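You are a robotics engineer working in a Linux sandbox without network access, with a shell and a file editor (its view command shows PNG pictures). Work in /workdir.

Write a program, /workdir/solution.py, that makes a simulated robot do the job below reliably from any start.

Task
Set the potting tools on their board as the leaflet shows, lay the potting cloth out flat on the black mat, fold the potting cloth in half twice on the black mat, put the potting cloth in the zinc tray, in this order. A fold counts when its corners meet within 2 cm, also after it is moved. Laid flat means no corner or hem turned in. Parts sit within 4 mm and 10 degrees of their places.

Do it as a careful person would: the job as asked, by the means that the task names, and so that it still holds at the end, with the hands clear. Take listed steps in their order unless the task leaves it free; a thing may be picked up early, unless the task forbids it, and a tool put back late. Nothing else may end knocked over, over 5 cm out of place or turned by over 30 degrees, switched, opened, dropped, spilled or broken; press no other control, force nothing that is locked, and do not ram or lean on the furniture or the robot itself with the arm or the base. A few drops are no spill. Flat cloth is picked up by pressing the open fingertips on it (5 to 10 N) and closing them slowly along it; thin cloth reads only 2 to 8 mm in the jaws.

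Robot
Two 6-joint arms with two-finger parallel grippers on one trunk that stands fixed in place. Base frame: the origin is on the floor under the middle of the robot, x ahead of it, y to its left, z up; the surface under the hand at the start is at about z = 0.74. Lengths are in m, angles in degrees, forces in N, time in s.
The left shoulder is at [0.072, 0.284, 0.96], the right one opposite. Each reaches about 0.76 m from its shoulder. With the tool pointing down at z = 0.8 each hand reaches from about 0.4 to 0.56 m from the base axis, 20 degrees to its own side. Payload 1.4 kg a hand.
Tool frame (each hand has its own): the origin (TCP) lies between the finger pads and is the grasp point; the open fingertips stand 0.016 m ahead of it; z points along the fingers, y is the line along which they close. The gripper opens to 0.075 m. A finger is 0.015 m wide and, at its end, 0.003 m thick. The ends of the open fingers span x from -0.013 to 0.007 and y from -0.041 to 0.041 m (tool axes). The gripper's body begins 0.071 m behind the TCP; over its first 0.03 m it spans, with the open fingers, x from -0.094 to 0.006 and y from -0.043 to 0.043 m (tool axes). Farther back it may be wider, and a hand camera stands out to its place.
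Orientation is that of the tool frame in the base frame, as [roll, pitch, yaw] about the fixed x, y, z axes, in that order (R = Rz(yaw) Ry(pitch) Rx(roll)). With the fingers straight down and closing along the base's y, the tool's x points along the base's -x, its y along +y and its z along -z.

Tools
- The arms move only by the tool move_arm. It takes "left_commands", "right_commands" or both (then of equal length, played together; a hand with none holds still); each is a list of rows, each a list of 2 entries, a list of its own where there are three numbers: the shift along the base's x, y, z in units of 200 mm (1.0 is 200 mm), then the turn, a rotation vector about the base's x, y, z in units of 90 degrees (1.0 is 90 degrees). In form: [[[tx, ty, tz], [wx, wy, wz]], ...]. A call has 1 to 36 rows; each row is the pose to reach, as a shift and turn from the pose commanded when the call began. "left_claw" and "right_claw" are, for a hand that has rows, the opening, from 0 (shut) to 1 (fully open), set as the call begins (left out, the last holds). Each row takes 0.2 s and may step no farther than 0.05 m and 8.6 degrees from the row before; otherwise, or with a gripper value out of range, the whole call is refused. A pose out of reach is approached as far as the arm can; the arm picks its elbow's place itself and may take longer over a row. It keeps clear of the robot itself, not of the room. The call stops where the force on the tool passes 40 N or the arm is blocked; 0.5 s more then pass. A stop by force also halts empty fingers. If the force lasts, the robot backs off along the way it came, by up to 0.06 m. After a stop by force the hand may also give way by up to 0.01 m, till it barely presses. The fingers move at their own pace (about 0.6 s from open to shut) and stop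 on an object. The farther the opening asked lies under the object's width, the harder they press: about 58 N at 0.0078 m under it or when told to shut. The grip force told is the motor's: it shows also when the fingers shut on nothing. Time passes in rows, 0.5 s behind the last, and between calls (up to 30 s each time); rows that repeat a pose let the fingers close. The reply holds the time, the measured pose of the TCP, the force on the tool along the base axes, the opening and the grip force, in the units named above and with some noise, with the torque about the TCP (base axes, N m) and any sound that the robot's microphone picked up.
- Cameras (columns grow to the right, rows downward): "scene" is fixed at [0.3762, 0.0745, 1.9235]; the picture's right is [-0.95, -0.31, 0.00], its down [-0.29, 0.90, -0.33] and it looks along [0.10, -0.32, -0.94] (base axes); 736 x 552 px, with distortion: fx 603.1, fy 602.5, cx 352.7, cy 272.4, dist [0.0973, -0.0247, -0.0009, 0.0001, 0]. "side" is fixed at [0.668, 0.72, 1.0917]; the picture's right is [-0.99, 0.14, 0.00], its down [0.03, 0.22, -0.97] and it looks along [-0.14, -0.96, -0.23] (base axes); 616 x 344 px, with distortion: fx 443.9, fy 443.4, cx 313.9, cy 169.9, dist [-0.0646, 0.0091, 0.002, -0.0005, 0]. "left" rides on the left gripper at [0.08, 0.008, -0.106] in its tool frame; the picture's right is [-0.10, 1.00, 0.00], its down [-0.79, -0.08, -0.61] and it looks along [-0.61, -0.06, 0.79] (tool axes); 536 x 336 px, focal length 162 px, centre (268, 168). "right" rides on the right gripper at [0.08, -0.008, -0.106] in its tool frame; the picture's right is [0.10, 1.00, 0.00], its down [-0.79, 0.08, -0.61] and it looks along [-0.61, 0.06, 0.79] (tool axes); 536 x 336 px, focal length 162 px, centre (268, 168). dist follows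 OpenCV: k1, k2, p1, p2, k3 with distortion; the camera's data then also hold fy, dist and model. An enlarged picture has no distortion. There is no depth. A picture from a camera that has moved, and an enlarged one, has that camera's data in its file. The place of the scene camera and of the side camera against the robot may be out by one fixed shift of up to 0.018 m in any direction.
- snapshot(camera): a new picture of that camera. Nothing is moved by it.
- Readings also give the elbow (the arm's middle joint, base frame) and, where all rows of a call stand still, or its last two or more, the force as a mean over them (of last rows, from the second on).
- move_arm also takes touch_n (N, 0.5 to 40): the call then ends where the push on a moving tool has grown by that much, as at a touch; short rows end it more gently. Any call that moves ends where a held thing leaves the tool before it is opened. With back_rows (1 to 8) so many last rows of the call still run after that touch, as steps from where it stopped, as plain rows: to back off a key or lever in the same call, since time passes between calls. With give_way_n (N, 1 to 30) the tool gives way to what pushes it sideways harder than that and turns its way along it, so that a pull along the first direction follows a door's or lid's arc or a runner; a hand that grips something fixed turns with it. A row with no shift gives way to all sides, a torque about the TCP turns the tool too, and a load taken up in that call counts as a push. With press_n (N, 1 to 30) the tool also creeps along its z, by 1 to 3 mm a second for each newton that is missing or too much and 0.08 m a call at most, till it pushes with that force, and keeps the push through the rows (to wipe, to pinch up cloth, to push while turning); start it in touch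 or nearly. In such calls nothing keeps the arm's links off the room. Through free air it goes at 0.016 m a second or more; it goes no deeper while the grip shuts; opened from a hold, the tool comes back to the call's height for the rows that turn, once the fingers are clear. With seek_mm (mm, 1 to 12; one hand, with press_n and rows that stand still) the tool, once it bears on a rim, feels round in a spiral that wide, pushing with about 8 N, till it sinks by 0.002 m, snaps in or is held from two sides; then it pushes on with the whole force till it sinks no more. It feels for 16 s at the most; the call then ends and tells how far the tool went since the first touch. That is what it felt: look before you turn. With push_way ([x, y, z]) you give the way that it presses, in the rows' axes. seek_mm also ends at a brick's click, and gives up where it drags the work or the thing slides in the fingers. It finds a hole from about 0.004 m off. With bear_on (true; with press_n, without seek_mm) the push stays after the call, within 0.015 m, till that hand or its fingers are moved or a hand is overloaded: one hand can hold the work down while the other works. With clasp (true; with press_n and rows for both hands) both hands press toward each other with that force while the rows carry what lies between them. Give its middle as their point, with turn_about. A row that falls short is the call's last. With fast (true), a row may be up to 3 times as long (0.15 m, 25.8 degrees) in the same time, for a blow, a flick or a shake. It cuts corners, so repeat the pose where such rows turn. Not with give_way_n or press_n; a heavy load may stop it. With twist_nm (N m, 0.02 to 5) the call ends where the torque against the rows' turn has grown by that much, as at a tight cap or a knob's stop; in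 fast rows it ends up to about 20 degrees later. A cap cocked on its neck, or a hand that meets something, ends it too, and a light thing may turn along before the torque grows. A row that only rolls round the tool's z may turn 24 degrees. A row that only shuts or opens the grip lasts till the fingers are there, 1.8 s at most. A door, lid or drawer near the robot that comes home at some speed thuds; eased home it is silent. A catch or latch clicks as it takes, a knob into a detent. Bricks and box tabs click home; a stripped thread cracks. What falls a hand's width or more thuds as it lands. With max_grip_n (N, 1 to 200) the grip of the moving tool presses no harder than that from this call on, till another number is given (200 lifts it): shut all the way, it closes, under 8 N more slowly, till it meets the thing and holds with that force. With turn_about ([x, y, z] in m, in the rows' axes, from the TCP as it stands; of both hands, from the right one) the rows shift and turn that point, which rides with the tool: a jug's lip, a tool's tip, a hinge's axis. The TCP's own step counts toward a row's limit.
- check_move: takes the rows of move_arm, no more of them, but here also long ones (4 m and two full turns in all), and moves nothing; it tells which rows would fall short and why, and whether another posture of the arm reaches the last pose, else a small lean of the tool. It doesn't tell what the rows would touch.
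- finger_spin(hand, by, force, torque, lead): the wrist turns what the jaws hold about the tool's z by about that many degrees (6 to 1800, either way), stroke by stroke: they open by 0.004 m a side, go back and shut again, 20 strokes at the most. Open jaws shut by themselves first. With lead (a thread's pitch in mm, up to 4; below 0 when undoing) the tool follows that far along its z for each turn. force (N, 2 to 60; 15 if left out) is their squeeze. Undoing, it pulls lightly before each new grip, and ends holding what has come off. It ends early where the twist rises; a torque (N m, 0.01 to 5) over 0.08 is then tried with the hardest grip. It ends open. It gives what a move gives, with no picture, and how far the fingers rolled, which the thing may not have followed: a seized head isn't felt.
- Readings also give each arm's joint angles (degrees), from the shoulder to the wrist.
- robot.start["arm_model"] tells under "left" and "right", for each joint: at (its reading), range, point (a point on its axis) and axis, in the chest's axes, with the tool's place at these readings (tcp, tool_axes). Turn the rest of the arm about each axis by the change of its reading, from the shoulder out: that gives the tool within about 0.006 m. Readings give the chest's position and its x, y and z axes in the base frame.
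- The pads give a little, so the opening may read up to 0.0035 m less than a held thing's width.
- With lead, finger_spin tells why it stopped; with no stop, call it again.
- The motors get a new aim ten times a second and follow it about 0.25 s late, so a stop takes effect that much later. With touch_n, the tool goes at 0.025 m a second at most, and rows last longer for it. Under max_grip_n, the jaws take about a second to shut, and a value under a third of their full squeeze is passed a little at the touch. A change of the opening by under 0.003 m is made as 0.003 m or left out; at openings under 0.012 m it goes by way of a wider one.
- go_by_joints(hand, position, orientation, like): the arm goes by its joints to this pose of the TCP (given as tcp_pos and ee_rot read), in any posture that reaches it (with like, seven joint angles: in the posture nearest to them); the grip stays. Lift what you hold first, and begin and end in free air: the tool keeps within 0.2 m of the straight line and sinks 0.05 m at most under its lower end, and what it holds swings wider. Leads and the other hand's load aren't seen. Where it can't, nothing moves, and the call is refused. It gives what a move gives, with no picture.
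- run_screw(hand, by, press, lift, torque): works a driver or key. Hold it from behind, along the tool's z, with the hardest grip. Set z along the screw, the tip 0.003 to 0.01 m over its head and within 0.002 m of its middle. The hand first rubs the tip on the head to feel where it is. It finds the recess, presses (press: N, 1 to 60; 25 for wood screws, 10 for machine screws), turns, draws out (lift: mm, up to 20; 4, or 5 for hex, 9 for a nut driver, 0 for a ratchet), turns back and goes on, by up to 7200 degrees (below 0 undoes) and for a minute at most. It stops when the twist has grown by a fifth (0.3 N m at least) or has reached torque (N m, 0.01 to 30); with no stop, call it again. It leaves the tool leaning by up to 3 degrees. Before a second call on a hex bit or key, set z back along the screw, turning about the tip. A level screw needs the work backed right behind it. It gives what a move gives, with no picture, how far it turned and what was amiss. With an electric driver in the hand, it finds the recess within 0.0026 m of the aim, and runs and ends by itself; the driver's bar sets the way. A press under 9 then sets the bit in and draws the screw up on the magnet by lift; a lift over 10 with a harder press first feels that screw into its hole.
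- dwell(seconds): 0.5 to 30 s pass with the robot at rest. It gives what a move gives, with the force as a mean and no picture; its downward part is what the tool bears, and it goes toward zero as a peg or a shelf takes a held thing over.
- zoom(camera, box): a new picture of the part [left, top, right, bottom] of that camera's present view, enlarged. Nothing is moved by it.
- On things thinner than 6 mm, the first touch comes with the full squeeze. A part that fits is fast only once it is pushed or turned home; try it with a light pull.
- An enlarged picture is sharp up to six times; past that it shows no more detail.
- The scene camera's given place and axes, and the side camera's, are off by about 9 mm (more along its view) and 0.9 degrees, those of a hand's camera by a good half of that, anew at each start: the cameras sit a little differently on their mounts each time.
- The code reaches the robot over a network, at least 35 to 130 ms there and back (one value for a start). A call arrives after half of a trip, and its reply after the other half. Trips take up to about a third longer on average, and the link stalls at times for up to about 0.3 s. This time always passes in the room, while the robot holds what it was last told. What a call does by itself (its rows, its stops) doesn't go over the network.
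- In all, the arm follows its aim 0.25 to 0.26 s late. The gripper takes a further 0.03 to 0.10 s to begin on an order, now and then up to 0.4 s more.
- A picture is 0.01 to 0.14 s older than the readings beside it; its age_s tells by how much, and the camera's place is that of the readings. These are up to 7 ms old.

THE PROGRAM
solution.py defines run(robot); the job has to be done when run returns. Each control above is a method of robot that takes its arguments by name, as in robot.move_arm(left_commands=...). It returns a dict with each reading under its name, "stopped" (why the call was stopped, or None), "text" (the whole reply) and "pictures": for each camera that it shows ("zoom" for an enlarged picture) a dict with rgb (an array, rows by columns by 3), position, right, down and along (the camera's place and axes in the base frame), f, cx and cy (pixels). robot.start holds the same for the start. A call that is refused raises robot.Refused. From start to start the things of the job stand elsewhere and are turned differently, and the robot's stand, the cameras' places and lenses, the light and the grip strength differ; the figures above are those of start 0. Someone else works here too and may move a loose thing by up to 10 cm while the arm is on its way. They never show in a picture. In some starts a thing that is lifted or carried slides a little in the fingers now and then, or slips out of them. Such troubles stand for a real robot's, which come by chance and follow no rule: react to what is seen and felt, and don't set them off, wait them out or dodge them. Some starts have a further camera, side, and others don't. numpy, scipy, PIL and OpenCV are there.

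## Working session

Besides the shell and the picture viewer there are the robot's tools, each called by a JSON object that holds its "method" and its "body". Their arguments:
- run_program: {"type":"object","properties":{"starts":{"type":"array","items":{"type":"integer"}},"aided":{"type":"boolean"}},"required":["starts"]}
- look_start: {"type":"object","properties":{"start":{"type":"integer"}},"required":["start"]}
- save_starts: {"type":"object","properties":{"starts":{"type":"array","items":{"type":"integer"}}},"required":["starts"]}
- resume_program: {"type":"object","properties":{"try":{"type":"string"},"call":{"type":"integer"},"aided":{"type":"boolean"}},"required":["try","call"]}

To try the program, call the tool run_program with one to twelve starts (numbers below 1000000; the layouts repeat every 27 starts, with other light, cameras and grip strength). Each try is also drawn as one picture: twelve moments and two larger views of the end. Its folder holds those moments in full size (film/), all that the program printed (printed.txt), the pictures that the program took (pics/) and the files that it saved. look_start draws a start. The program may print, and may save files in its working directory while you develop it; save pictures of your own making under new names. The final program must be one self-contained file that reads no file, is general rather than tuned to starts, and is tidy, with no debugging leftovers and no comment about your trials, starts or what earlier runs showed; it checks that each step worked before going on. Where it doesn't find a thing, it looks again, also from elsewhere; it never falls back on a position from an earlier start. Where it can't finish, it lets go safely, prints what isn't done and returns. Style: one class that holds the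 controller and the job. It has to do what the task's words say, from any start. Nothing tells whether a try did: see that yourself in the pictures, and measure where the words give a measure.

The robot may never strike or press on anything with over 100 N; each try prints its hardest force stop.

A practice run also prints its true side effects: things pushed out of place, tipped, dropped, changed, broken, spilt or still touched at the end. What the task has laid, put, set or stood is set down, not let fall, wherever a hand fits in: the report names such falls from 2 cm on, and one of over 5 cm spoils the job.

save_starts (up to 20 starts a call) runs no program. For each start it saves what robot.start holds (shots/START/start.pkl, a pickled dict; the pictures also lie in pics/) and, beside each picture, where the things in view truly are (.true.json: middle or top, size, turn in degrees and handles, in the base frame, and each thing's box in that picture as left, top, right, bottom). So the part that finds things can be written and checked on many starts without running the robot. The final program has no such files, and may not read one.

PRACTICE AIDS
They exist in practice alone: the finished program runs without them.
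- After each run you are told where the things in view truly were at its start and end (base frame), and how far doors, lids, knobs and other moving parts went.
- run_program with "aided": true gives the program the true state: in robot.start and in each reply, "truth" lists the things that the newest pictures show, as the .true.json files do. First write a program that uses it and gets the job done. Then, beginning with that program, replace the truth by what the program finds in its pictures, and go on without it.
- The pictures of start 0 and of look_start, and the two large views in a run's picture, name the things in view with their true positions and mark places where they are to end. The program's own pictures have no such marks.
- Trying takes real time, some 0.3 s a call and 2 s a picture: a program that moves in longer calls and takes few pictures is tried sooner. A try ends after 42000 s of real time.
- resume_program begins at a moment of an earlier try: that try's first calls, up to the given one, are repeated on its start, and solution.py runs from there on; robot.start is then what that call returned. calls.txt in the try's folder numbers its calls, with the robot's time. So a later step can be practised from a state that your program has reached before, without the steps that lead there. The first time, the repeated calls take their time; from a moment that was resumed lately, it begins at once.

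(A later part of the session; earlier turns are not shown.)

```bash
cd /workdir && cat > exp/u1.py <<'EOF'
def dev_hang(j): pass
def dev_laid(j): pass
def dev_scoop(j,h): pass
def dev_ridge(j,*a): log('   gaps',[j.gap(h) for h in HANDS])
def dev_stage(j,name,arg=None):
    j.stage=(name,arg);d={k:v for k,v in vars(j).items() if k not in ('robot','reading','sightings')}
    d['_n']=j.robot.n;d['_pos']=(j.reading['clock'],j.reading['left_tcp_pos'],j.reading['right_tcp_pos'])
    pickle.dump(d,open('ck_%d.pkl'%j.robot.n,'wb'));log('CHECKPOINT',name,'call',j.robot.n,'clock',j.reading['clock'])
def run(robot):
    j=PottingJob(Counted(robot));j.keep=0;j.robot._cap[0]=1e9
    undone=j.perform();log('UNDONE',undone,j.reading['clock'])
    print("Not done: " + "; ".join(undone) if undone else "The job is done.")
EOF
./mk.sh clib ilib plib u1; grep -o "dev_[a-z_]*(" -h src/*.py | sort -u | tr -d '(' | while read f; do echo -n "$f: "; grep -c "^def $f(" solution.py; done; cat dev.py; sed -n 1,70p mock.py | cut -c1-220
```

```text
dev_area: 1
dev_hang: 3
dev_laid: 2
dev_miss: 1
dev_move: 1
dev_near: 1
dev_packet: 1
dev_pic: 1
dev_pinch: 1
dev_place: 2
dev_redo: 1
dev_ridge: 3
dev_rises: 1
dev_round: 1
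dev_scoop: 2
dev_seat: 1
dev_smooth: 1
dev_stage: 2
dev_strip: 1
dev_tray: 1
import json,glob,sys,os,pickle
from PIL import Image
_src=''.join(open(f).read() for f in sorted(glob.glob('/workdir/src/[a-y]_*.py')));open('/workdir/tmp/_all.py','w').write(_src);exec(compile(_src,'/workdir/tmp/_all.py','exec'))
from tr import *
from tools_m import montage
np.set_printoptions(precision=4,suppress=True,linewidth=160)
def load(png):
    d=json.load(open(png[:-4]+'.json')); d['rgb']=np.array(Image.open(png).convert('RGB')); return camera_of(d)
def save(name,im): Image.fromarray(np.asarray(im).astype(np.uint8)).save(name)
def ortho(cam,T,x0,x1,y0,y1,res):
    xs=np.arange(x0,x1,res)+res/2; ys=np.arange(y1,y0,-res)-res/2
    X,Y=np.meshgrid(xs,ys); return sample(cam.rgb,project(cam,apply(T,np.stack([X,Y,0*X],-1))))

def last(n=1):
    d=sorted(glob.glob('/workdir/runs/*'));k=sorted(set(os.path.basename(x)[:3] for x in d))[-n]
    return [x for x in d if os.path.basename(x).startswith(k)]
def cam_from(d,gain=None):
    c=NS(**d);develop(c,colour_gain(c.rgb) if gain is None else gain)
    return cover(c,d['covered']) if 'covered' in d else c
def dots(im,px,col=(0,255,255),r=0):
    for u in np.reshape(px,(-1,2)): cv2.circle(im,tuple(np.clip(np.round(u),-9999,9999).astype(int).tolist()),r,col,-1)
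def draw_view(rgb,v,truth=None,text=True):
    im=np.ascontiguousarray(rgb[::-1]);H=im.shape[0]
    def px(p): q=(np.asarray(p)[:2]-v.origin)/PLAN_STEP;return int(q[0]),int(H-1-q[1])
    for c in v.corners:
        col=(0,255,0) if c.own>.5 else (255,128,0) if c.own>.1 else (0,128,255)
        for s in c.sides: cv2.line(im,px(c.tip),px(c.tip+.03*s),col,1)
        if text: cv2.putText(im,'%.1f s%.2f %d%d a%d'%(c.own,c.stripes,*c.insets,np.degrees(c.angle)),px(c.tip+[-.05,.006]),0,.42,col if c.own>.1 else (120,220,255),1)
    if truth is not None:
        for k,p in enumerate(truth): cv2.circle(im,px(p),3,(255,0,255),-1)
    return im

def on_plane(cam, pixels, z):
    d = rays(cam, pixels)
    return cam.T[:3, 3] + d * ((z - cam.T[2, 3]) / d[..., 2])[..., None]



def rays(cam, pixels):
    seen = (np.asarray(pixels, float) - cam.c) / cam.f
    n = seen
    if cam.dist.any():
        for _ in range(8):
            n = n + seen - distortion(cam, n)
    return lift_to(n, 1.0) @ cam.T[:3, :3].T


# kinematic stand-in for the robot: catches crashes and infeasible plans offline
exec(open('/workdir/dev.py').read())
import time
def log(*a):
    if VERB: print(*a)
VERB=True
def dev_hang(j): pass
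def dev_end(j): pass
def TT(t,z=None):
    c=t.get('centre',t.get('top'));return flat_pose(c[0],c[1],c[2] if z is None else z,math.radians(t['yaw']))
def layout(i):
    t={}
    for k in (i%27+27,i%27):
        if k<40: t.update(truth(k))
    for f in glob.glob('/workdir/tmp/truth_%d.pkl'%(i%27)): t={**pickle.load(open(f,'rb')),**t}
    if 'kit tray' in t: t.setdefault('zinc tray',t['kit tray'])
    if i%27==10: t.setdefault('black mat',{'top':[.416,.19,.742],'yaw':-90})
    return t
class Mock:
    class Refused(Exception): pass
    def __init__(s,i):
        s.start=start(i);s.cmd={h:read_pose(s.start,h) for h in HANDS};s.gap={h:.075 for h in HANDS};s.clock=0;s.tex=None;s.width=.002;s.maxspan=9;s.calls=0;s.stuck={};s.far=0
    def read(s):
        r={'stopped':None,'clock':s.clock,'text':''};P={h:s.stuck.get(h,s.cmd[h]).copy() for h in HANDS}
        d=apply(P['left'],FINGERTIP)-apply(P['right'],FINGERTIP)
        if max(s.gap.values())<.005 and norm(d)>s.maxspan and P['left'][2,3]>1:
            for h in HANDS: P[h][:3,3]-=SIDE[h]*unit(d)*(norm(d)-s.maxspan)*.25
        for h in HANDS:
            r[h+'_tcp_pos']=P[h][:3,3].tolist();r[h+'_ee_rot']=Rotation.from_matrix(P[h][:3,:3]).as_euler('xyz',degrees=True).tolist();r[h+'_finger_gap']=s.gap[h];r[h+'_ft_force']=[0,0,0];r[h+'_grip_force']=0;r[h+'_joint
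        return r
    def move_arm(s,**k):
        s.calls+=1
        for h in HANDS:
            rows=k.get(h+'_commands')
            if rows is None: continue
            assert 1<=len(rows)<=36;A=s.cmd[h];last=A;m=3 if k.get('fast') else 1
            for t,w in rows:
                T=pose(turn(np.array(w)*math.pi/2)@A[:3,:3],A[:3,3]+np.array(t)*.2);S=inverse(last)@T
                assert norm(S[:3,3])<=.05*m and norm(turn_of(S))<=math.radians(8.6)*m,('row too long',norm(S[:3,3]),norm(turn_of(S)));last=T
                s.far+=solve_arm(h,T)[1]<-.05 and h not in s.stuck
            s.cmd[h]=last;n=len(rows)
            if 'press_n' in k and h not in s.stuck:
                s.stuck[h]=last;s.cmd[h]=shifted(last,(k['press_n']+3)*give(h,solve_arm(h,last)[0])[1])
            elif 'press_n' not in k: s.stuck.pop(h,0)
            if h+'_claw' in k: s.gap[h]=max(s.width,k[h+'_claw']*.075)
        s.clock+=.2*n+.6;return s.read()
    def go_by_joints(s,hand,position,orientation,like=None):
        s.cmd[hand]=pose(Rotation.from_euler('xyz',orientation,degrees=True).as_matrix(),position);s.stuck.pop(hand,0);s.clock+=1;return s.read()
    def check_move(s,**k): return {"text":""}
    def dwell(s,seconds): s.clock+=seconds;return s.read()
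    def cam(s,name,box=None):
        p=dict(s.start['pictures'][name]);h,w=p['rgb'].shape[:2]
        if name in HANDS:
            T=s.cmd[name]@MOUNT[name];p.update(position=T[:3,3],right=T[:3,0],down=T[:3,1],along=T[:3,2])
        if box is not None:
            assert box[2]>box[0] and box[3]>box[1] and box[0]>=0 and box[1]>=0 and box[2]<=w and box[3]<=h,box
            k=min(736/(box[2]-box[0]),736/(box[3]-box[1]));w,h=int(k*(box[2]-box[0])),int(k*(box[3]-box[1]))
            p.update(f=p['f']*k,fy=p.get('fy',p['f'])*k,cx=(p['cx']-box[0])*k,cy=(p['cy']-box[1])*k,dist=None)
        c=camera_of(p);P=on_plane(c,np.stack(np.meshgrid(np.arange(w),np.arange(h)),-1),MAT_Z)
        p['rgb']=sample(s.tex,(P[...,:2]-s.org)/.001);return p
    def snapshot(s,camera): return {'pictures':{camera:s.cam(camera)}}
    def zoom(s,camera,box): return {'pictures':{'zoom':s.cam(camera,box)}}
def mock_job(i):
    r=Mock(i);j=PottingJob(r);t=layout(i)
    j.band={h:np.zeros((2,6)) for h in HANDS};j.learn_friction=lambda *a:0;j.calibrated=True;j.scene_pose=j.scene.T;j.gains={k:np.ones(3) for k in j.gains}
    j.park()
    j.mat=TT(t['black mat'],MAT_Z);j.board=TT(t['tool board'],BOARD_Z);j.tray=TT(t['zinc tray'],TRAY_Z)
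    return j,t
def board_talls(j):
    return {n:[solid(j.board@pose(p=[x,y,h/2-.01]),(0,0,h/2),r)] for n,x,y,r,h in (('blower',.041,.136,.025,.112),('bottle',-.043,.136,.021,.126),('spool',.041,.066,.019,.05),('tub',-.043,.066,.025,.047))}
```

```bash
cd /workdir && cat > t167.py <<'EOF'
s=open('t144.py').read()
a,b=s.split("def show(")
exec(a)
d='/workdir/'+d
os.makedirs('tmp/u',exist_ok=True);os.chdir('tmp/u')
for n in ('devhead','clib','ilib','plib','u1'): exec(open('/workdir/exp/%s.py'%n).read())
j.robot.n=0;j.robot.truth={};j.keep=0
exec("def show("+b.split("show(P,j.tray[:2,3]);PAT")[0])
print(dev_miss(j,KIT[0],np.eye(4)),dev_seat(j,KIT[0]))
j.handled.add(KIT[0].name);dev_area(j,j.picture('scene'),KIT[0],None,NS(pose=np.eye(4)))
EOF
time python t167.py; head -50 tmp/u/dev.txt | cut -c1-180; grep -n "DEV" src/m_room.py src/b_vision.py src/f_items.py src/e_cloth_vision.py | cut -c1-200
```

```text
SMOOTH 000_smooth share 1.002 flaw 4 astray 6 [3, 2, 2, 2] [0, 0, 1, 2] [1, 0, 3, 3] [6, 0]  t 6
src/m_room.py:26:        log('   haul', hand, np.round(np.asarray(by) * 1e3), 'miss %.1f' % (miss * 1e3), np.degrees(lead).round(1), self.reading[hand + '_ft_force'])  # DEV
src/m_room.py:59:        log('   shove', hand, np.round(plan.by * 1e3), 'cost %.1f' % plan.cost, 'lean %.0f' % np.degrees(np.arccos(-plan.pose[2, 2])), 'share %.2f' % fit.share, fit.good)  # DEV
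src/m_room.py:73:            log('   rim', self.gap(hand), np.round((self.where(hand) - T)[:3, 3] * 1e3, 1))  # DEV
src/m_room.py:98:        log('   pull', hand, np.round(plan.by * 1e3), 'cost %.1f' % plan.cost, 'lean %.0f' % np.degrees(np.arccos(-plan.pose[2, 2])))  # DEV
src/m_room.py:171:        log('   drag tray', hand, np.round(by * 1e3), 'cost %.1f' % cost)  # DEVTraceback (most recent call last):
  File "/workdir/t167.py", line 8, in <module>
    exec("def show("+b.split("show(P,j.tray[:2,3]);PAT")[0])
    ~~~~^^^^^^^^^^^^^^^^^^^^^^^^^^^^^^^^^^^^^^^^^^^^^^^^^^^^
  File "<string>", line 3, in <module>
  File "/workdir/tmp/_all.py", line 3276, in fold_once
    dev_stage(self, 'flat')  # DEV
    ~~~~~~~~~^^^^^^^^^^^^^^
  File "<string>", line 8, in dev_stage
AttributeError: Can't get local object 'mock_job.<locals>.<lambda>'

real	0m9.166s
user	0m8.582s
sys	0m0.841s
```

```bash
cd /workdir && sed -i "s/if k not in ('robot','reading','sightings')}/if k not in ('robot','reading','sightings') and not callable(v)}/" exp/u1.py && time python t167.py; head -50 tmp/u/dev.txt | cut -c1-180; ./mk.sh clib ilib plib u1; python -c "import ast;ast.parse(open('solution.py').read())"; df -h . | tail -1
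```

```text
fold1 [-1.   -0.01]
fold2 (array([-0.123, -0.992]), array([-0.993,  0.118]))
stow True
redo None
 
SMOOTH 000_smooth share 1.002 flaw 4 astray 6 [3, 2, 2, 2] [0, 0, 1, 2] [1, 0, 3, 3] [6, 0]  t 6
CHECKPOINT flat call 0 clock 5.800000000000001
   rises [ 1. -3. -1.  4.] False [0.21 0.59 0.59 0.21]
   fold: grip 90 mid [0.358 0.136] way -179 [0.  0.4 8.9]
   shift left [0.6 0.6] 1.00 known 0.73
   shift right [ 0.6 -1.4] 1.00 known 0.75
   pinch left lean 0 0.002 [[0, 0, 1], [-13, -4, -13], [-13, -4, -13]]
   pinch right lean 0 0.002 [[0, 0, 1], [-12, -5, -19], [-12, -5, -19]]
   gaps [0.002, 0.002]
CHECKPOINT fold1 call 0 clock 42.0
STRIP 007_strip share 0.503 flaw 7 [372, 191, 378, 186] [1, 1, 2, 4] 2 facing -97 here 0.8/0.7 best 0.8/0.8 swing -2 by [ 0.002 -0.036] 
CHECKPOINT strip call 0 clock 48.6
   fold: grip 83 mid [0.358 0.094] way 173 [ 0.4 -0.2  7.1]
   shift left [ 0.6 -0.4] 1.00 known 0.64
   shift left [ 0.4 -0.6] 1.00 known 0.72
   shift right [ 0.4 -2.6] 1.00 known 0.83
   pinch right lean 32 0.004 [[0, 0, 1], [-16, -19, -25], [-16, -19, -25]]
   ridge left 0.004
   ridge left 0.004
   gaps [0.004, 0.004]
CHECKPOINT fold2 call 0 clock 92.0
PACKET 011_packet share 0.265 [201, 187, 191, 193] swing 99 slip 4 
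   stroke left [0. 0. 0.] 80 [[-3, 2, -7], [-3, 2, -7]]
PACKET 012_packet share 0.265 [201, 187, 191, 193] swing 99 slip 4 
   stroke left [0. 0. 0.] 80 [[-3, 2, -7], [-3, 2, -7]]
PACKET 013_packet share 0.265 [201, 187, 191, 193] swing 99 slip 4 
   stroke left [0. 0. 0.] 80 [[-3, 2, -7], [-3, 2, -7]]
PACKET 014_packet share 0.265 [201, 187, 191, 193] swing 99 slip 4 
   stroke left [0. 0. 0.] 80 [[-3, 2, -7], [-3, 2, -7]]
PACKET 015_packet share 0.265 [201, 187, 191, 193] swing 99 slip 4 
   tow 4.1323050603925795 ('left', 0.011250000000000001) size [0.201 0.187 0.191 0.193]
   shift left [-0.6 -0.1] 1.00 known 0.29
   tow grip 0.005 [-0. -0.  0.]
TRAYED 017_tray share 0.263 margin 13 slip 4  t 211 n 0
   stroke right [ 0. -0.  0.] 34 [[-5, 0, -11], [-5, 0, -11]]
TRAYED 018_tray share 0.263 margin 13 slip 4  t 230 n 0
   stroke right [ 0. -0.  0.] 34 [[-5, 0, -11], [-5, 0, -11]]
TRAYED 019_tray share 0.263 margin 13 slip 4  t 249 n 0
   pair score 3.67 worth 2.0 1.9 hold -0.2 len 0.133 dir 85 cost 0.1 fetch [0, 0]
ROUND 020_round share 0.26 {'left': '1.0', 'right': '1.0'}  t 249 n 0
   moved left scene [ 2. -1.] hem 1.0 worth 2.0 cost 0.1
   pinch left lean 8 0.005 [[0, 0, 1], [-10, 11, -19], [-10, 11, -19]]
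   moved right scene [1. 1.] hem 1.0 worth 1.9 cost 1.2
   pinch right lean 4 0.005 [[0, 0, 1], [-10, -12, -24], [-10, -12, -24]]
   stretch 0.179 -> 0.479 0.482 0.005 0.005
   flip 0.057 1
   lay way 20 cost 0.50 9.1 drag 0.0 len 0.29 [array([0.5  , 0.407]), array([ 0.665, -0.048])]
   pair score 3.80 worth 1.4 1.9 hold 0.2 len 0.175 dir 106 cost 1.1 fetch [0, 0]
ROUND 021_round share 0.26 {'right': '1.0', 'left': '1.0'}  t 309 n 0
   moved right scene [-3.  1.] hem 1.0 worth 1.9 cost 0.6
/dev/vda        252G   27G   55G  33% /
real	0m37.778s
user	0m38.292s
sys	0m1.512s
```

{"method": "run_program", "body": {"starts": [200,201,202,203,204,205,206,207,208,209,210,211], "aided": false}}

```text
start 200: the program ran to its end; ended at 1661 s after 1000 calls; force stops 0; side effects: none; picture: runs/092_start200/film.png
truly, at the start (base frame, m): tool board middle [0.431, 0.502, 0.751], turned -140.0 degrees; red mini spade middle [0.599, -0.289, 0.754], turned 140.0 degrees; yellow mini rake middle [0.496, -0.414, 0.755], turned 140.0 degrees; blue mini brush middle [0.636, -0.249, 0.754], turned 140.0 degrees; purple mini dibber middle [0.531, -0.373, 0.754], turned 140.0 degrees; white mini fork middle [0.564, -0.33, 0.754], turned 140.0 degrees; squeeze bottle middle [0.489, -0.219, 0.808], turned 50.0 degrees; air blower middle [0.536, -0.162, 0.802], turned 50.0 degrees; sealed powder tub middle [0.441, -0.275, 0.769], turned 50.0 degrees; twine spool middle [0.393, -0.332, 0.77], turned 50.0 degrees; potting cloth middle [0.427, 0.146, 0.763], its own corners [[0.363, 0.236, 0.753], [0.424, 0.151, 0.743], [0.502, 0.017, 0.743], [0.423, 0.231, 0.748]], 18% lying open; black mat top [0.436, 0.1, 0.742], turned -90.0 degrees; kit tray top [0.53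, -0.301, 0.745], turned 50.0 degrees; zinc tray middle [0.53, -0.301, 0.749], turned 50.0 degrees
truly, at the end (base frame, m): tool board middle [0.43, 0.503, 0.751], turned -140.0 degrees; red mini spade middle [0.339, 0.62, 0.763], turned -140.0 degrees; yellow mini rake middle [0.365, 0.59, 0.765], turned -140.0 degrees; blue mini brush middle [0.392, 0.56, 0.764], turned -140.0 degrees; purple mini dibber middle [0.416, 0.529, 0.764], turned -140.0 degrees; white mini fork middle [0.441, 0.498, 0.764], turned -138.0 degrees; squeeze bottle middle [0.549, 0.426, 0.812], turned -142.0 degrees; air blower middle [0.485, 0.373, 0.806], turned -139.0 degrees; sealed powder tub middle [0.504, 0.479, 0.773], turned -141.0 degrees; twine spool middle [0.44, 0.424, 0.774], turned -139.0 degrees; potting cloth middle [0.505, -0.304, 0.749], its own corners [[0.494, -0.178, 0.749], [0.491, -0.178, 0.748], [0.48, -0.181, 0.748], [0.488, -0.185, 0.761]], 27% lying open; black mat top [0.436, 0.1, 0.742], turned -90.0 degrees; kit tray top [0.513, -0.304, 0.745], turned 51.0 degrees
The job is done.

start 201: the program ran to its end; ended at 2522 s after 1549 calls; force stops 2, the hardest at 40 N; side effects: none; picture: runs/092_start201/film.png
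truly, at the start (base frame, m): tool board middle [0.394, 0.416, 0.751], turned 128.0 degrees; red mini spade middle [0.436, -0.219, 0.754], turned -123.0 degrees; yellow mini rake middle [0.574, -0.305, 0.755], turned -123.0 degrees; blue mini brush middle [0.392, -0.188, 0.755], turned -123.0 degrees; purple mini dibber middle [0.528, -0.276, 0.754], turned -123.0 degrees; white mini fork middle [0.482, -0.249, 0.754], turned -123.0 degrees; squeeze bottle middle [0.381, -0.339, 0.808], turned 147.0 degrees; air blower middle [0.318, -0.299, 0.801], turned 147.0 degrees; sealed powder tub middle [0.443, -0.378, 0.768], turned 147.0 degrees; twine spool middle [0.505, -0.418, 0.769], turned 147.0 degrees; potting cloth middle [0.521, 0.046, 0.768], its own corners [[0.431, 0.112, 0.759], [0.511, 0.044, 0.743], [0.631, -0.031, 0.746], [0.46, 0.081, 0.789]], 18% lying open; black mat top [0.436, 0.1, 0.742], turned -90.0 degrees; kit tray top [0.457, -0.287, 0.745], turned 147.0 degrees; zinc tray middle [0.457, -0.287, 0.749], turned 147.0 degrees
truly, at the end (base frame, m): tool board middle [0.401, 0.443, 0.751], turned 124.0 degrees; red mini spade middle [0.528, 0.521, 0.764], turned 124.0 degrees; yellow mini rake middle [0.497, 0.499, 0.765], turned 124.0 degrees; blue mini brush middle [0.462, 0.474, 0.764], turned 124.0 degrees; purple mini dibber middle [0.428, 0.453, 0.764], turned 124.0 degrees; white mini fork middle [0.397, 0.434, 0.764], turned 124.0 degrees; squeeze bottle middle [0.31, 0.332, 0.813], turned 123.0 degrees; air blower middle [0.266, 0.403, 0.805], turned 124.0 degrees; sealed powder tub middle [0.37, 0.371, 0.773], turned 122.0 degrees; twine spool middle [0.323, 0.44, 0.774], turned 124.0 degrees; potting cloth middle [0.463, -0.284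, 0.749], its own corners [[0.453, -0.16, 0.747], [0.454, -0.165, 0.751], [0.461, -0.158, 0.748], [0.464, -0.16, 0.747]], 27% lying open; black mat top [0.436, 0.1, 0.742], turned -90.0 degrees; kit tray top [0.461, -0.286, 0.745], turned 148.0 degrees
The job is done.

start 202: the program ran to its end; ended at 2928 s after 1733 calls; force stops 2, the hardest at 45 N; side effects: none; picture: runs/092_start202/film.png
truly, at the start (base frame, m): tool board middle [0.419, 0.427, 0.75], turned -46.0 degrees; red mini spade middle [0.375, -0.384, 0.754], turned -20.0 degrees; yellow mini rake middle [0.428, -0.231, 0.756], turned -20.0 degrees; blue mini brush middle [0.355, -0.434, 0.754], turned -19.0 degrees; purple mini dibber middle [0.409, -0.282, 0.755], turned -20.0 degrees; white mini fork middle [0.393, -0.334, 0.754], turned -20.0 degrees; squeeze bottle middle [0.503, -0.412, 0.808], turned -110.0 degrees; air blower middle [0.479, -0.482, 0.8], turned -110.0 degrees; sealed powder tub middle [0.528, -0.342, 0.769], turned -110.0 degrees; twine spool middle [0.553, -0.273, 0.771], turned -110.0 degrees; potting cloth middle [0.432, 0.008, 0.764], its own corners [[0.34, 0.112, 0.747], [0.425, 0.008, 0.743], [0.529, -0.088, 0.743], [0.39, 0.084, 0.769]], 22% lying open; black mat top [0.436, 0.0, 0.742], turned -90.0 degrees; kit tray top [0.436, -0.349, 0.745], turned -110.0 degrees; zinc tray middle [0.436, -0.349, 0.749], turned -110.0 degrees
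truly, at the end (base frame, m): tool board middle [0.418, 0.427, 0.75], turned -46.0 degrees; red mini spade middle [0.309, 0.327, 0.763], turned -45.0 degrees; yellow mini rake middle [0.336, 0.357, 0.764], turned -46.0 degrees; blue mini brush middle [0.364, 0.385, 0.763], turned -45.0 degrees; purple mini dibber middle [0.392, 0.412, 0.763], turned -45.0 degrees; white mini fork middle [0.423, 0.44, 0.763], turned -46.0 degrees; squeeze bottle middle [0.485, 0.553, 0.811], turned 133.0 degrees; air blower middle [0.544, 0.491, 0.804], turned 133.0 degrees; sealed powder tub middle [0.438, 0.504, 0.772], turned 137.0 degrees; twine spool middle [0.495, 0.443, 0.773], turned 118.0 degrees; potting cloth middle [0.444, -0.349, 0.749], its own corners [[0.396, -0.231, 0.749], [0.405, -0.231, 0.749], [0.392, -0.241, 0.756], [0.395, -0.237, 0.747]], 27% lying open; black mat top [0.436, 0.0, 0.742], turned -90.0 degrees; kit tray top [0.442, -0.35, 0.745], turned -108.0 degrees
The job is done.

start 203: the program ran to its end; ended at 1796 s after 1060 calls; force stops 0; side effects: none; picture: runs/092_start203/film.png
truly, at the start (base frame, m): tool board middle [0.468, 0.238, 0.751], turned -7.0 degrees; red mini spade middle [0.476, -0.426, 0.753], turned -112.0 degrees; yellow mini rake middle [0.627, -0.484, 0.754], turned -112.0 degrees; blue mini brush middle [0.426, -0.404, 0.753], turned -112.0 degrees; purple mini dibber middle [0.577, -0.464, 0.753], turned -112.0 degrees; white mini fork middle [0.526, -0.446, 0.753], turned -112.0 degrees; squeeze bottle middle [0.443, -0.553, 0.807], turned 158.0 degrees; air blower middle [0.375, -0.526, 0.8], turned 158.0 degrees; sealed powder tub middle [0.512, -0.581, 0.767], turned 158.0 degrees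; twine spool middle [0.581, -0.608, 0.769], turned 158.0 degrees; potting cloth middle [0.546, -0.122, 0.766], its own corners [[0.459, -0.045, 0.765], [0.528, -0.105, 0.743], [0.641, -0.213, 0.743], [0.498, -0.048, 0.78]], 19% lying open; black mat top [0.486, -0.05, 0.742], turned -90.0 degrees; kit tray top [0.509, -0.488, 0.744], turned 158.0 degrees; zinc tray middle [0.509, -0.488, 0.748], turned 158.0 degrees
truly, at the end (base frame, m): tool board middle [0.469, 0.263, 0.751], turned -9.0 degrees; red mini spade middle [0.441, 0.117, 0.765], turned -9.0 degrees; yellow mini rake middle [0.447, 0.157, 0.766], turned -9.0 degrees; blue mini brush middle [0.45, 0.197, 0.765], turned -9.0 degrees; purple mini dibber middle [0.459, 0.236, 0.765], turned -9.0 degrees; white mini fork middle [0.467, 0.275, 0.764], turned -9.0 degrees; squeeze bottle middle [0.45, 0.404, 0.811], turned -46.0 degrees; air blower middle [0.531, 0.39, 0.804], turned -9.0 degrees; sealed powder tub middle [0.438, 0.335, 0.772], turned 107.0 degrees; twine spool middle [0.52, 0.322, 0.774], turned -11.0 degrees; potting cloth middle [0.509, -0.482, 0.747], its own corners [[0.462, -0.368, 0.745], [0.465, -0.369, 0.753], [0.472, -0.364, 0.752], [0.47, -0.362, 0.745]], 27% lying open; black mat top [0.486, -0.05, 0.742], turned -90.0 degrees; kit tray top [0.509, -0.488, 0.744], turned 158.0 degrees
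The job is done.

start 204: the program ran to its end; ended at 1420 s after 874 calls; force stops 0; side effects: none; picture: runs/092_start204/film.png
truly, at the start (base frame, m): tool board middle [0.48, 0.474, 0.751], turned -18.0 degrees; red mini spade middle [0.518, -0.341, 0.754], turned 47.0 degrees; yellow mini rake middle [0.399, -0.231, 0.756], turned 47.0 degrees; blue mini brush middle [0.556, -0.38, 0.754], turned 47.0 degrees; purple mini dibber middle [0.438, -0.268, 0.754], turned 47.0 degrees; white mini fork middle [0.479, -0.304, 0.754], turned 47.0 degrees; squeeze bottle middle [0.595, -0.235, 0.808], turned -43.0 degrees; air blower middle [0.649, -0.285, 0.801], turned -43.0 degrees; sealed powder tub middle [0.541, -0.184, 0.769], turned -43.0 degrees; twine spool middle [0.487, -0.133, 0.771], turned -43.0 degrees; potting cloth middle [0.537, 0.123, 0.771], its own corners [[0.449, 0.182, 0.758], [0.531, 0.113, 0.743], [0.652, 0.045, 0.743], [0.47, 0.192, 0.779]], 17% lying open; black mat top [0.486, 0.15, 0.742], turned -90.0 degrees; kit tray top [0.51, -0.271, 0.745], turned -43.0 degrees; zinc tray middle [0.51, -0.271, 0.749], turned -43.0 degrees
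truly, at the end (base frame, m): tool board middle [0.497, 0.508, 0.751], turned -16.0 degrees; red mini spade middle [0.449, 0.367, 0.765], turned -16.0 degrees; yellow mini rake middle [0.459, 0.406, 0.766], turned -16.0 degrees; blue mini brush middle [0.47, 0.445, 0.765], turned -16.0 degrees; purple mini dibber middle [0.482, 0.483, 0.764], turned -16.0 degrees; white mini fork middle [0.495, 0.518, 0.764], turned -17.0 degrees; squeeze bottle middle [0.497, 0.652, 0.811], turned -20.0 degrees; air blower middle [0.577, 0.628, 0.804], turned -16.0 degrees; sealed powder tub middle [0.477, 0.584, 0.772], turned -17.0 degrees; twine spool middle [0.557, 0.56, 0.774], turned -17.0 degrees; potting cloth middle [0.509, -0.278, 0.748], its own corners [[0.496, -0.157, 0.746], [0.502, -0.152, 0.748], [0.502, -0.15, 0.749], [0.497, -0.157, 0.761]], 27% lying open; black mat top [0.486, 0.15, 0.742], turned -90.0 degrees; kit tray top [0.505, -0.271, 0.745], turned -43.0 degrees
The job is done.

start 205: the program ran to its end; ended at 870 s after 797 calls; force stops 0; side effects: none; picture: runs/092_start205/film.png
truly, at the start (base frame, m): tool board middle [0.379, 0.268, 0.751], turned 43.0 degrees; red mini spade middle [0.453, -0.461, 0.753], turned 154.0 degrees; yellow mini rake middle [0.383, -0.607, 0.754], turned 154.0 degrees; blue mini brush middle [0.479, -0.413, 0.753], turned 154.0 degrees; purple mini dibber middle [0.407, -0.558, 0.753], turned 154.0 degrees; white mini fork middle [0.429, -0.509, 0.753], turned 154.0 degrees; squeeze bottle middle [0.329, -0.418, 0.807], turned 64.0 degrees; air blower middle [0.362, -0.352, 0.8], turned 64.0 degrees; sealed powder tub middle [0.296, -0.485, 0.767], turned 64.0 degrees; twine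 spool middle [0.264, -0.551, 0.769], turned 64.0 degrees; potting cloth middle [0.444, -0.108, 0.768], its own corners [[0.386, 0.001, 0.75], [0.437, -0.094, 0.743], [0.509, -0.23, 0.746], [0.403, -0.024, 0.778]], 19% lying open; black mat top [0.386, -0.05, 0.742], turned -90.0 degrees; kit tray top [0.389, -0.489, 0.744], turned 64.0 degrees; zinc tray middle [0.389, -0.489, 0.748], turned 64.0 degrees
truly, at the end (base frame, m): tool board middle [0.391, 0.296, 0.751], turned 41.0 degrees; red mini spade middle [0.486, 0.18, 0.765], turned 41.0 degrees; yellow mini rake middle [0.46, 0.208, 0.766], turned 41.0 degrees; blue mini brush middle [0.433, 0.238, 0.765], turned 41.0 degrees; purple mini dibber middle [0.407, 0.269, 0.764], turned 41.0 degrees; white mini fork middle [0.381, 0.302, 0.764], turned 42.0 degrees; squeeze bottle middle [0.271, 0.373, 0.812], turned 40.0 degrees; air blower middle [0.336, 0.428, 0.804], turned 40.0 degrees; sealed powder tub middle [0.318, 0.32, 0.773], turned 40.0 degrees; twine spool middle [0.264, -0.551, 0.769], turned 64.0 degrees; potting cloth middle [0.444, -0.108, 0.768], its own corners [[0.386, 0.001, 0.75], [0.437, -0.094, 0.743], [0.509, -0.23, 0.746], [0.403, -0.024, 0.778]], 19% lying open; black mat top [0.386, -0.05, 0.742], turned -90.0 degrees; kit tray top [0.389, -0.489, 0.744], turned 64.0 degrees
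Not done: setting the tools on their board; laying out and folding the cloth and putting it in the tray

start 206: the program ran to its end; ended at 1561 s after 966 calls; force stops 0; side effects: none; picture: runs/092_start206/film.png
truly, at the start (base frame, m): tool board middle [0.461, 0.298, 0.751], turned -112.0 degrees; red mini spade middle [0.61, -0.527, 0.753], turned 103.0 degrees; yellow mini rake middle [0.453, -0.564, 0.754], turned 103.0 degrees; blue mini brush middle [0.663, -0.517, 0.753], turned 103.0 degrees; purple mini dibber middle [0.505, -0.552, 0.753], turned 103.0 degrees; white mini fork middle [0.558, -0.538, 0.753], turned 103.0 degrees; squeeze bottle middle [0.565, -0.403, 0.807], turned 13.0 degrees; air blower middle [0.637, -0.387, 0.8], turned 13.0 degrees; sealed powder tub middle [0.493, -0.42, 0.767], turned 13.0 degrees; twine spool middle [0.421, -0.436, 0.769], turned 13.0 degrees; potting cloth middle [0.507, -0.035, 0.765], its own corners [[0.425, 0.06, 0.743], [0.491, -0.026, 0.743], [0.563, -0.165, 0.743], [0.447, 0.042, 0.751]], 19% lying open; black mat top [0.486, -0.05, 0.742], turned -90.0 degrees; kit tray top [0.548, -0.494, 0.744], turned 13.0 degrees; zinc tray middle [0.548, -0.494, 0.748], turned 13.0 degrees
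truly, at the end (base frame, m): tool board middle [0.469, 0.313, 0.751], turned -112.0 degrees; red mini spade middle [0.332, 0.374, 0.764], turned -112.0 degrees; yellow mini rake middle [0.367, 0.36, 0.765], turned -112.0 degrees; blue mini brush middle [0.405, 0.346, 0.764], turned -112.0 degrees; purple mini dibber middle [0.443, 0.332, 0.764], turned -112.0 degrees; white mini fork middle [0.48, 0.316, 0.764], turned -112.0 degrees; squeeze bottle middle [0.611, 0.303, 0.812], turned -117.0 degrees; air blower middle [0.579, 0.224, 0.806], turned -113.0 degrees; sealed powder tub middle [0.544, 0.329, 0.772], turned -112.0 degrees; twine spool middle [0.514, 0.25, 0.774], turned -112.0 degrees; potting cloth middle [0.551, -0.489, 0.747], its own corners [[0.582, -0.364, 0.747], [0.588, -0.37, 0.747], [0.581, -0.373, 0.752], [0.578, -0.369, 0.745]], 27% lying open; black mat top [0.486, -0.05, 0.742], turned -90.0 degrees; kit tray top [0.548, -0.495, 0.744], turned 13.0 degrees
The job is done.

start 207: the program ran to its end; ended at 2868 s after 1733 calls; force stops 0; side effects: none; picture: runs/092_start207/film.png
truly, at the start (base frame, m): tool board middle [0.394, 0.494, 0.75], turned 87.0 degrees; red mini spade middle [0.426, -0.37, 0.753], turned 89.0 degrees; yellow mini rake middle [0.264, -0.369, 0.754], turned 89.0 degrees; blue mini brush middle [0.48, -0.372, 0.753], turned 89.0 degrees; purple mini dibber middle [0.318, -0.37, 0.753], turned 89.0 degrees; white mini fork middle [0.372, -0.369, 0.753], turned 89.0 degrees; squeeze bottle middle [0.411, -0.239, 0.807], turned -1.0 degrees; air blower middle [0.484, -0.24, 0.8], turned -1.0 degrees; sealed powder tub middle [0.337, -0.238, 0.767], turned -1.0 degrees; twine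 spool middle [0.263, -0.237, 0.769], turned -1.0 degrees; potting cloth middle [0.454, 0.105, 0.769], its own corners [[0.371, 0.161, 0.763], [0.446, 0.096, 0.743], [0.565, 0.02, 0.743], [0.392, 0.13, 0.783]], 17% lying open; black mat top [0.386, 0.15, 0.742], turned -90.0 degrees; kit tray top [0.373, -0.324, 0.744], turned -1.0 degrees; zinc tray middle [0.373, -0.324, 0.748], turned -1.0 degrees
truly, at the end (base frame, m): tool board middle [0.393, 0.494, 0.75], turned 87.0 degrees; red mini spade middle [0.544, 0.48, 0.763], turned 87.0 degrees; yellow mini rake middle [0.503, 0.482, 0.764], turned 87.0 degrees; blue mini brush middle [0.461, 0.484, 0.763], turned 87.0 degrees; purple mini dibber middle [0.422, 0.485, 0.763], turned 87.0 degrees; white mini fork middle [0.385, 0.489, 0.763], turned 87.0 degrees; squeeze bottle middle [0.255, 0.458, 0.811], turned 88.0 degrees; air blower middle [0.259, 0.542, 0.804], turned 87.0 degrees; sealed powder tub middle [0.325, 0.454, 0.772], turned 86.0 degrees; twine spool middle [0.33, 0.539, 0.773], turned -173.0 degrees; potting cloth middle [0.377, -0.322, 0.747], its own corners [[0.451, -0.226, 0.756], [0.462, -0.228, 0.747], [0.458, -0.223, 0.746], [0.452, -0.224, 0.745]], 27% lying open; black mat top [0.386, 0.15, 0.742], turned -90.0 degrees; kit tray top [0.373, -0.324, 0.744], turned -1.0 degrees
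The job is done.

start 208: the program ran to its end; ended at 2399 s after 1441 calls; force stops 0; side effects: none; picture: runs/092_start208/film.png
truly, at the start (base frame, m): tool board middle [0.506, 0.334, 0.752], turned -40.0 degrees; red mini spade middle [0.587, -0.391, 0.754], turned 59.0 degrees; yellow mini rake middle [0.447, -0.308, 0.756], turned 59.0 degrees; blue mini brush middle [0.632, -0.42, 0.754], turned 59.0 degrees; purple mini dibber middle [0.493, -0.336, 0.754], turned 59.0 degrees; white mini fork middle [0.54, -0.362, 0.754], turned 59.0 degrees; squeeze bottle middle [0.639, -0.27, 0.808], turned -31.0 degrees; air blower middle [0.703, -0.308, 0.801], turned -31.0 degrees; sealed powder tub middle [0.576, -0.232, 0.769], turned -31.0 degrees; twine spool middle [0.512, -0.194, 0.771], turned -31.0 degrees; potting cloth middle [0.507, 0.031, 0.766], its own corners [[0.403, 0.115, 0.743], [0.492, 0.038, 0.743], [0.601, -0.092, 0.743], [0.475, 0.079, 0.77]], 19% lying open; black mat top [0.486, 0.05, 0.742], turned -90.0 degrees; kit tray top [0.564, -0.324, 0.745], turned -31.0 degrees; zinc tray middle [0.564, -0.324, 0.749], turned -31.0 degrees
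truly, at the end (base frame, m): tool board middle [0.5, 0.374, 0.751], turned -38.0 degrees; red mini spade middle [0.403, 0.261, 0.765], turned -38.0 degrees; yellow mini rake middle [0.426, 0.293, 0.766], turned -38.0 degrees; blue mini brush middle [0.449, 0.324, 0.765], turned -38.0 degrees; purple mini dibber middle [0.475, 0.355, 0.764], turned -38.0 degrees; white mini fork middle [0.503, 0.386, 0.764], turned -38.0 degrees; squeeze bottle middle [0.55, 0.507, 0.811], turned -41.0 degrees; air blower middle [0.615, 0.456, 0.805], turned -38.0 degrees; sealed powder tub middle [0.508, 0.453, 0.772], turned -39.0 degrees; twine spool middle [0.572, 0.4, 0.774], turned -38.0 degrees; potting cloth middle [0.568, -0.342, 0.748], its own corners [[0.546, -0.216, 0.748], [0.549, -0.218, 0.75], [0.543, -0.226, 0.757], [0.543, -0.219, 0.747]], 27% lying open; black mat top [0.486, 0.05, 0.742], turned -90.0 degrees; kit tray top [0.569, -0.325, 0.745], turned -31.0 degrees
The job is done.

start 209: the program ran to its end; ended at 1824 s after 1105 calls; force stops 0; side effects: none; picture: runs/092_start209/film.png
truly, at the start (base frame, m): tool board middle [0.423, 0.352, 0.751], turned 14.0 degrees; red mini spade middle [0.595, -0.318, 0.755], turned -177.0 degrees; yellow mini rake middle [0.605, -0.48, 0.755], turned -177.0 degrees; blue mini brush middle [0.595, -0.264, 0.755], turned -177.0 degrees; purple mini dibber middle [0.603, -0.426, 0.754], turned -177.0 degrees; white mini fork middle [0.598, -0.372, 0.754], turned -177.0 degrees; squeeze bottle middle [0.466, -0.342, 0.808], turned 93.0 degrees; air blower middle [0.462, -0.268, 0.802], turned 93.0 degrees; sealed powder tub middle [0.47, -0.416, 0.768], turned 93.0 degrees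; twine spool middle [0.474, -0.49, 0.769], turned 93.0 degrees; potting cloth middle [0.38, -0.008, 0.762], its own corners [[0.308, 0.091, 0.743], [0.37, 0.005, 0.743], [0.441, -0.151, 0.743], [0.339, 0.066, 0.752]], 19% lying open; black mat top [0.386, -0.05, 0.742], turned -90.0 degrees; kit tray top [0.553, -0.374, 0.745], turned 93.0 degrees; zinc tray middle [0.553, -0.374, 0.749], turned 93.0 degrees
truly, at the end (base frame, m): tool board middle [0.423, 0.352, 0.751], turned 14.0 degrees; red mini spade middle [0.453, 0.207, 0.765], turned 14.0 degrees; yellow mini rake middle [0.443, 0.246, 0.766], turned 15.0 degrees; blue mini brush middle [0.431, 0.283, 0.764], turned 15.0 degrees; purple mini dibber middle [0.422, 0.323, 0.764], turned 15.0 degrees; white mini fork middle [0.415, 0.363, 0.764], turned 14.0 degrees; squeeze bottle middle [0.348, 0.475, 0.811], turned 9.0 degrees; air blower middle [0.43, 0.494, 0.804], turned 15.0 degrees; sealed powder tub middle [0.366, 0.407, 0.772], turned 13.0 degrees; twine spool middle [0.447, 0.426, 0.774], turned 13.0 degrees; potting cloth middle [0.557, -0.373, 0.748], its own corners [[0.491, -0.264, 0.747], [0.485, -0.273, 0.747], [0.491, -0.272, 0.752], [0.493, -0.263, 0.748]], 27% lying open; black mat top [0.386, -0.05, 0.742], turned -90.0 degrees; kit tray top [0.556, -0.379, 0.745], turned 93.0 degrees
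The job is done.

start 210: the program ran to its end; ended at 1769 s after 1090 calls; force stops 7, the hardest at 66 N; side effects: none; picture: runs/092_start210/film.png
truly, at the start (base frame, m): tool board middle [0.483, 0.59, 0.751], turned -177.0 degrees; red mini spade middle [0.523, -0.248, 0.753], turned 90.0 degrees; yellow mini rake middle [0.361, -0.25, 0.754], turned 90.0 degrees; blue mini brush middle [0.577, -0.25, 0.753], turned 90.0 degrees; purple mini dibber middle [0.415, -0.25, 0.753], turned 90.0 degrees; white mini fork middle [0.469, -0.248, 0.753], turned 90.0 degrees; squeeze bottle middle [0.505, -0.118, 0.807], turned 0.0 degrees; air blower middle [0.579, -0.117, 0.8], turned 0.0 degrees; sealed powder tub middle [0.431, -0.118, 0.767], turned 0.0 degrees; twine spool middle [0.357, -0.119, 0.769], turned 0.0 degrees; potting cloth middle [0.398, 0.185, 0.767], its own corners [[0.29, 0.256, 0.743], [0.379, 0.18, 0.743], [0.498, 0.078, 0.743], [0.345, 0.243, 0.762]], 19% lying open; black mat top [0.436, 0.2, 0.742], turned -90.0 degrees; kit tray top [0.468, -0.203, 0.744], turned 0.0 degrees; zinc tray middle [0.468, -0.203, 0.748], turned 0.0 degrees
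truly, at the end (base frame, m): tool board middle [0.483, 0.589, 0.751], turned -177.0 degrees; red mini spade middle [0.481, 0.738, 0.763], turned -177.0 degrees; yellow mini rake middle [0.484, 0.701, 0.765], turned -177.0 degrees; blue mini brush middle [0.488, 0.661, 0.764], turned -177.0 degrees; purple mini dibber middle [0.488, 0.619, 0.764], turned -177.0 degrees; white mini fork middle [0.49, 0.581, 0.764], turned -177.0 degrees; squeeze bottle middle [0.533, 0.458, 0.813], turned -178.0 degrees; air blower middle [0.448, 0.45, 0.806], turned -178.0 degrees; sealed powder tub middle [0.529, 0.528, 0.773], turned -173.0 degrees; twine spool middle [0.445, 0.522, 0.774], turned -178.0 degrees; potting cloth middle [0.463, -0.203, 0.747], its own corners [[0.385, -0.101, 0.747], [0.394, -0.098, 0.753], [0.39, -0.105, 0.752], [0.387, -0.106, 0.745]], 27% lying open; black mat top [0.436, 0.2, 0.742], turned -90.0 degrees; kit tray top [0.468, -0.203, 0.744], turned 0.0 degrees
The job is done.

start 211: the program ran to its end; ended at 1920 s after 1181 calls; force stops 1, the hardest at 40 N; side effects: none; picture: runs/092_start211/film.png
truly, at the start (base frame, m): tool board middle [0.507, 0.335, 0.752], turned -18.0 degrees; red mini spade middle [0.571, -0.34, 0.754], turned 81.0 degrees; yellow mini rake middle [0.411, -0.314, 0.755], turned 81.0 degrees; blue mini brush middle [0.624, -0.351, 0.754], turned 81.0 degrees; purple mini dibber middle [0.464, -0.324, 0.754], turned 81.0 degrees; white mini fork middle [0.518, -0.33, 0.754], turned 81.0 degrees; squeeze bottle middle [0.575, -0.209, 0.809], turned -9.0 degrees; air blower middle [0.648, -0.221, 0.802], turned -9.0 degrees; sealed powder tub middle [0.502, -0.196, 0.769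], turned -9.0 degrees; twine spool middle [0.429, -0.184, 0.771], turned -9.0 degrees; potting cloth middle [0.507, 0.031, 0.766], its own corners [[0.403, 0.115, 0.743], [0.492, 0.038, 0.743], [0.601, -0.092, 0.743], [0.475, 0.079, 0.77]], 19% lying open; black mat top [0.486, 0.05, 0.742], turned -90.0 degrees; kit tray top [0.525, -0.286, 0.745], turned -9.0 degrees; zinc tray middle [0.525, -0.286, 0.749], turned -9.0 degrees
truly, at the end (base frame, m): tool board middle [0.524, 0.347, 0.751], turned -17.0 degrees; red mini spade middle [0.475, 0.207, 0.766], turned -17.0 degrees; yellow mini rake middle [0.486, 0.246, 0.766], turned -17.0 degrees; blue mini brush middle [0.497, 0.284, 0.765], turned -17.0 degrees; purple mini dibber middle [0.51, 0.322, 0.765], turned -17.0 degrees; white mini fork middle [0.524, 0.359, 0.764], turned -17.0 degrees; squeeze bottle middle [0.524, 0.49, 0.811], turned -20.0 degrees; air blower middle [0.604, 0.467, 0.805], turned -20.0 degrees; sealed powder tub middle [0.504, 0.422, 0.772], turned -17.0 degrees; twine spool middle [0.584, 0.399, 0.774], turned -18.0 degrees; potting cloth middle [0.52, -0.293, 0.749], its own corners [[0.462, -0.187, 0.756], [0.47, -0.179, 0.76], [0.462, -0.18, 0.749], [0.459, -0.184, 0.747]], 27% lying open; black mat top [0.486, 0.05, 0.742], turned -90.0 degrees; kit tray top [0.521, -0.288, 0.745], turned -9.0 degrees
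The job is done.
```

```bash
cd /workdir && ls runs/092_start200 | grep -v "^v_" && cat runs/092_start200/printed.txt | head; cat > tmp/c92.py <<'EOF'
import numpy as np
C={200:[[0.494, -0.178, 0.749], [0.491, -0.178, 0.748], [0.48, -0.181, 0.748], [0.488, -0.185, 0.761]],
201:[[0.453, -0.16, 0.747], [0.454, -0.165, 0.751], [0.461, -0.158, 0.748], [0.464, -0.16, 0.747]],
202:[[0.396, -0.231, 0.749], [0.405, -0.231, 0.749], [0.392, -0.241, 0.756], [0.395, -0.237, 0.747]],
203:[[0.462, -0.368, 0.745], [0.465, -0.369, 0.753], [0.472, -0.364, 0.752], [0.47, -0.362, 0.745]],
204:[[0.496, -0.157, 0.746], [0.502, -0.152, 0.748], [0.502, -0.15, 0.749], [0.497, -0.157, 0.761]],
206:[[0.582, -0.364, 0.747], [0.588, -0.37, 0.747], [0.581, -0.373, 0.752], [0.578, -0.369, 0.745]],
207:[[0.451, -0.226, 0.756], [0.462, -0.228, 0.747], [0.458, -0.223, 0.746], [0.452, -0.224, 0.745]],
208:[[0.546, -0.216, 0.748], [0.549, -0.218, 0.75], [0.543, -0.226, 0.757], [0.543, -0.219, 0.747]],
209:[[0.491, -0.264, 0.747], [0.485, -0.273, 0.747], [0.491, -0.272, 0.752], [0.493, -0.263, 0.748]],
210:[[0.385, -0.101, 0.747], [0.394, -0.098, 0.753], [0.39, -0.105, 0.752], [0.387, -0.106, 0.745]],
211:[[0.462, -0.187, 0.756], [0.47, -0.179, 0.76], [0.462, -0.18, 0.749], [0.459, -0.184, 0.747]]}
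for k,c in C.items():
    c=np.array(c);print(k,round(np.linalg.norm(c[:,None]-c,axis=2).max()*1e3,1))
EOF
python tmp/c92.py; grep -n -i "spool" runs/092_start205/dev.txt | cut -c1-200 | head -70
```

```text
calls.txt
ck_531.pkl
ck_818.pkl
ck_846.pkl
ck_903.pkl
ck_936.pkl
dev.txt
film
film.png
pics
printed.txt
solution.py
The job is done.
200 15.8
201 11.9
202 17.8
203 12.8
204 15.0
206 10.3
207 14.4
208 13.8
209 12.8
210 13.3
211 17.7
6:   seek twine spool 0.11 True 
7:   seek twine spool 0.24 True 
8:   seek twine spool 0.29 True 
9:   seek twine spool 0.29 True 
10:   seek twine spool 0.29 True 
11:   seek twine spool 0.37 True 
12:   seek twine spool 0.37 True 
13:   seek twine spool 0.37 True 
14:   seek twine spool 0.37 True 
15:   seek twine spool 0.37 True 
16:   seek twine spool 0.37 True 
47:   seek twine spool 0.37 True 
48:   seek twine spool 0.37 True 
49:   seek twine spool 0.37 True 
50:   seek twine spool 0.37 True 
51:   seek twine spool 0.37 True 
52:   seek twine spool 0.42 True 
53:   seek twine spool 0.42 True 
54:   seek twine spool 0.42 True 
55:   seek twine spool 0.42 True 
56:   seek twine spool 0.42 True 
57:   seek twine spool 0.42 True 
77:   seek twine spool 0.14 True 
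78:   seek twine spool 0.30 True 
79:   seek twine spool 0.31 True 
80:   seek twine spool 0.31 True 
81:   seek twine spool 0.31 True 
82:   seek twine spool 0.38 True 
83:   seek twine spool 0.38 True 
84:   seek twine spool 0.38 True 
85:   seek twine spool 0.38 True 
86:   seek twine spool 0.38 True 
87:   seek twine spool 0.38 True 
118:   seek twine spool 0.35 True 
119:   seek twine spool 0.35 True 
120:   seek twine spool 0.35 True 
121:   seek twine spool 0.35 True 
122:   seek twine spool 0.35 True 
123:   seek twine spool 0.47 True 
124:   seek twine spool 0.47 True 
125:   seek twine spool 0.47 True 
126:   seek twine spool 0.47 True 
127:   seek twine spool 0.47 True 
128:   seek twine spool 0.47 True 
145:MOVE twine spool None t 258 
146:===== twine spool False 
149:   stay twine spool 0.46 [0. 0. 0.] 0 
150:   seek twine spool 0.46 True 
151:   seek twine spool 0.46 True 
152:   seek twine spool 0.46 True 
153:   seek twine spool 0.46 True 
154:   seek twine spool 0.46 True 
155:   seek twine spool 0.46 True 
156:   seek twine spool 0.46 True 
157:   seek twine spool 0.46 True 
158:   seek twine spool 0.46 True 
159:   seek twine spool 0.46 True 
160:   seek twine spool 0.46 True 
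178:   stay twine spool 0.44 [ 0.  0. -0.] 0 
179:   seek twine spool 0.44 True 
180:   seek twine spool 0.44 True 
181:   seek twine spool 0.46 True 
182:   seek twine spool 0.46 True 
183:   seek twine spool 0.46 True 
184:   seek twine spool 0.46 True 
185:   seek twine spool 0.46 True 
186:   seek twine spool 0.46 True 
187:   seek twine spool 0.46 True 
188:   seek twine spool 0.46 True 
189:   seek twine spool 0.46 True 
```

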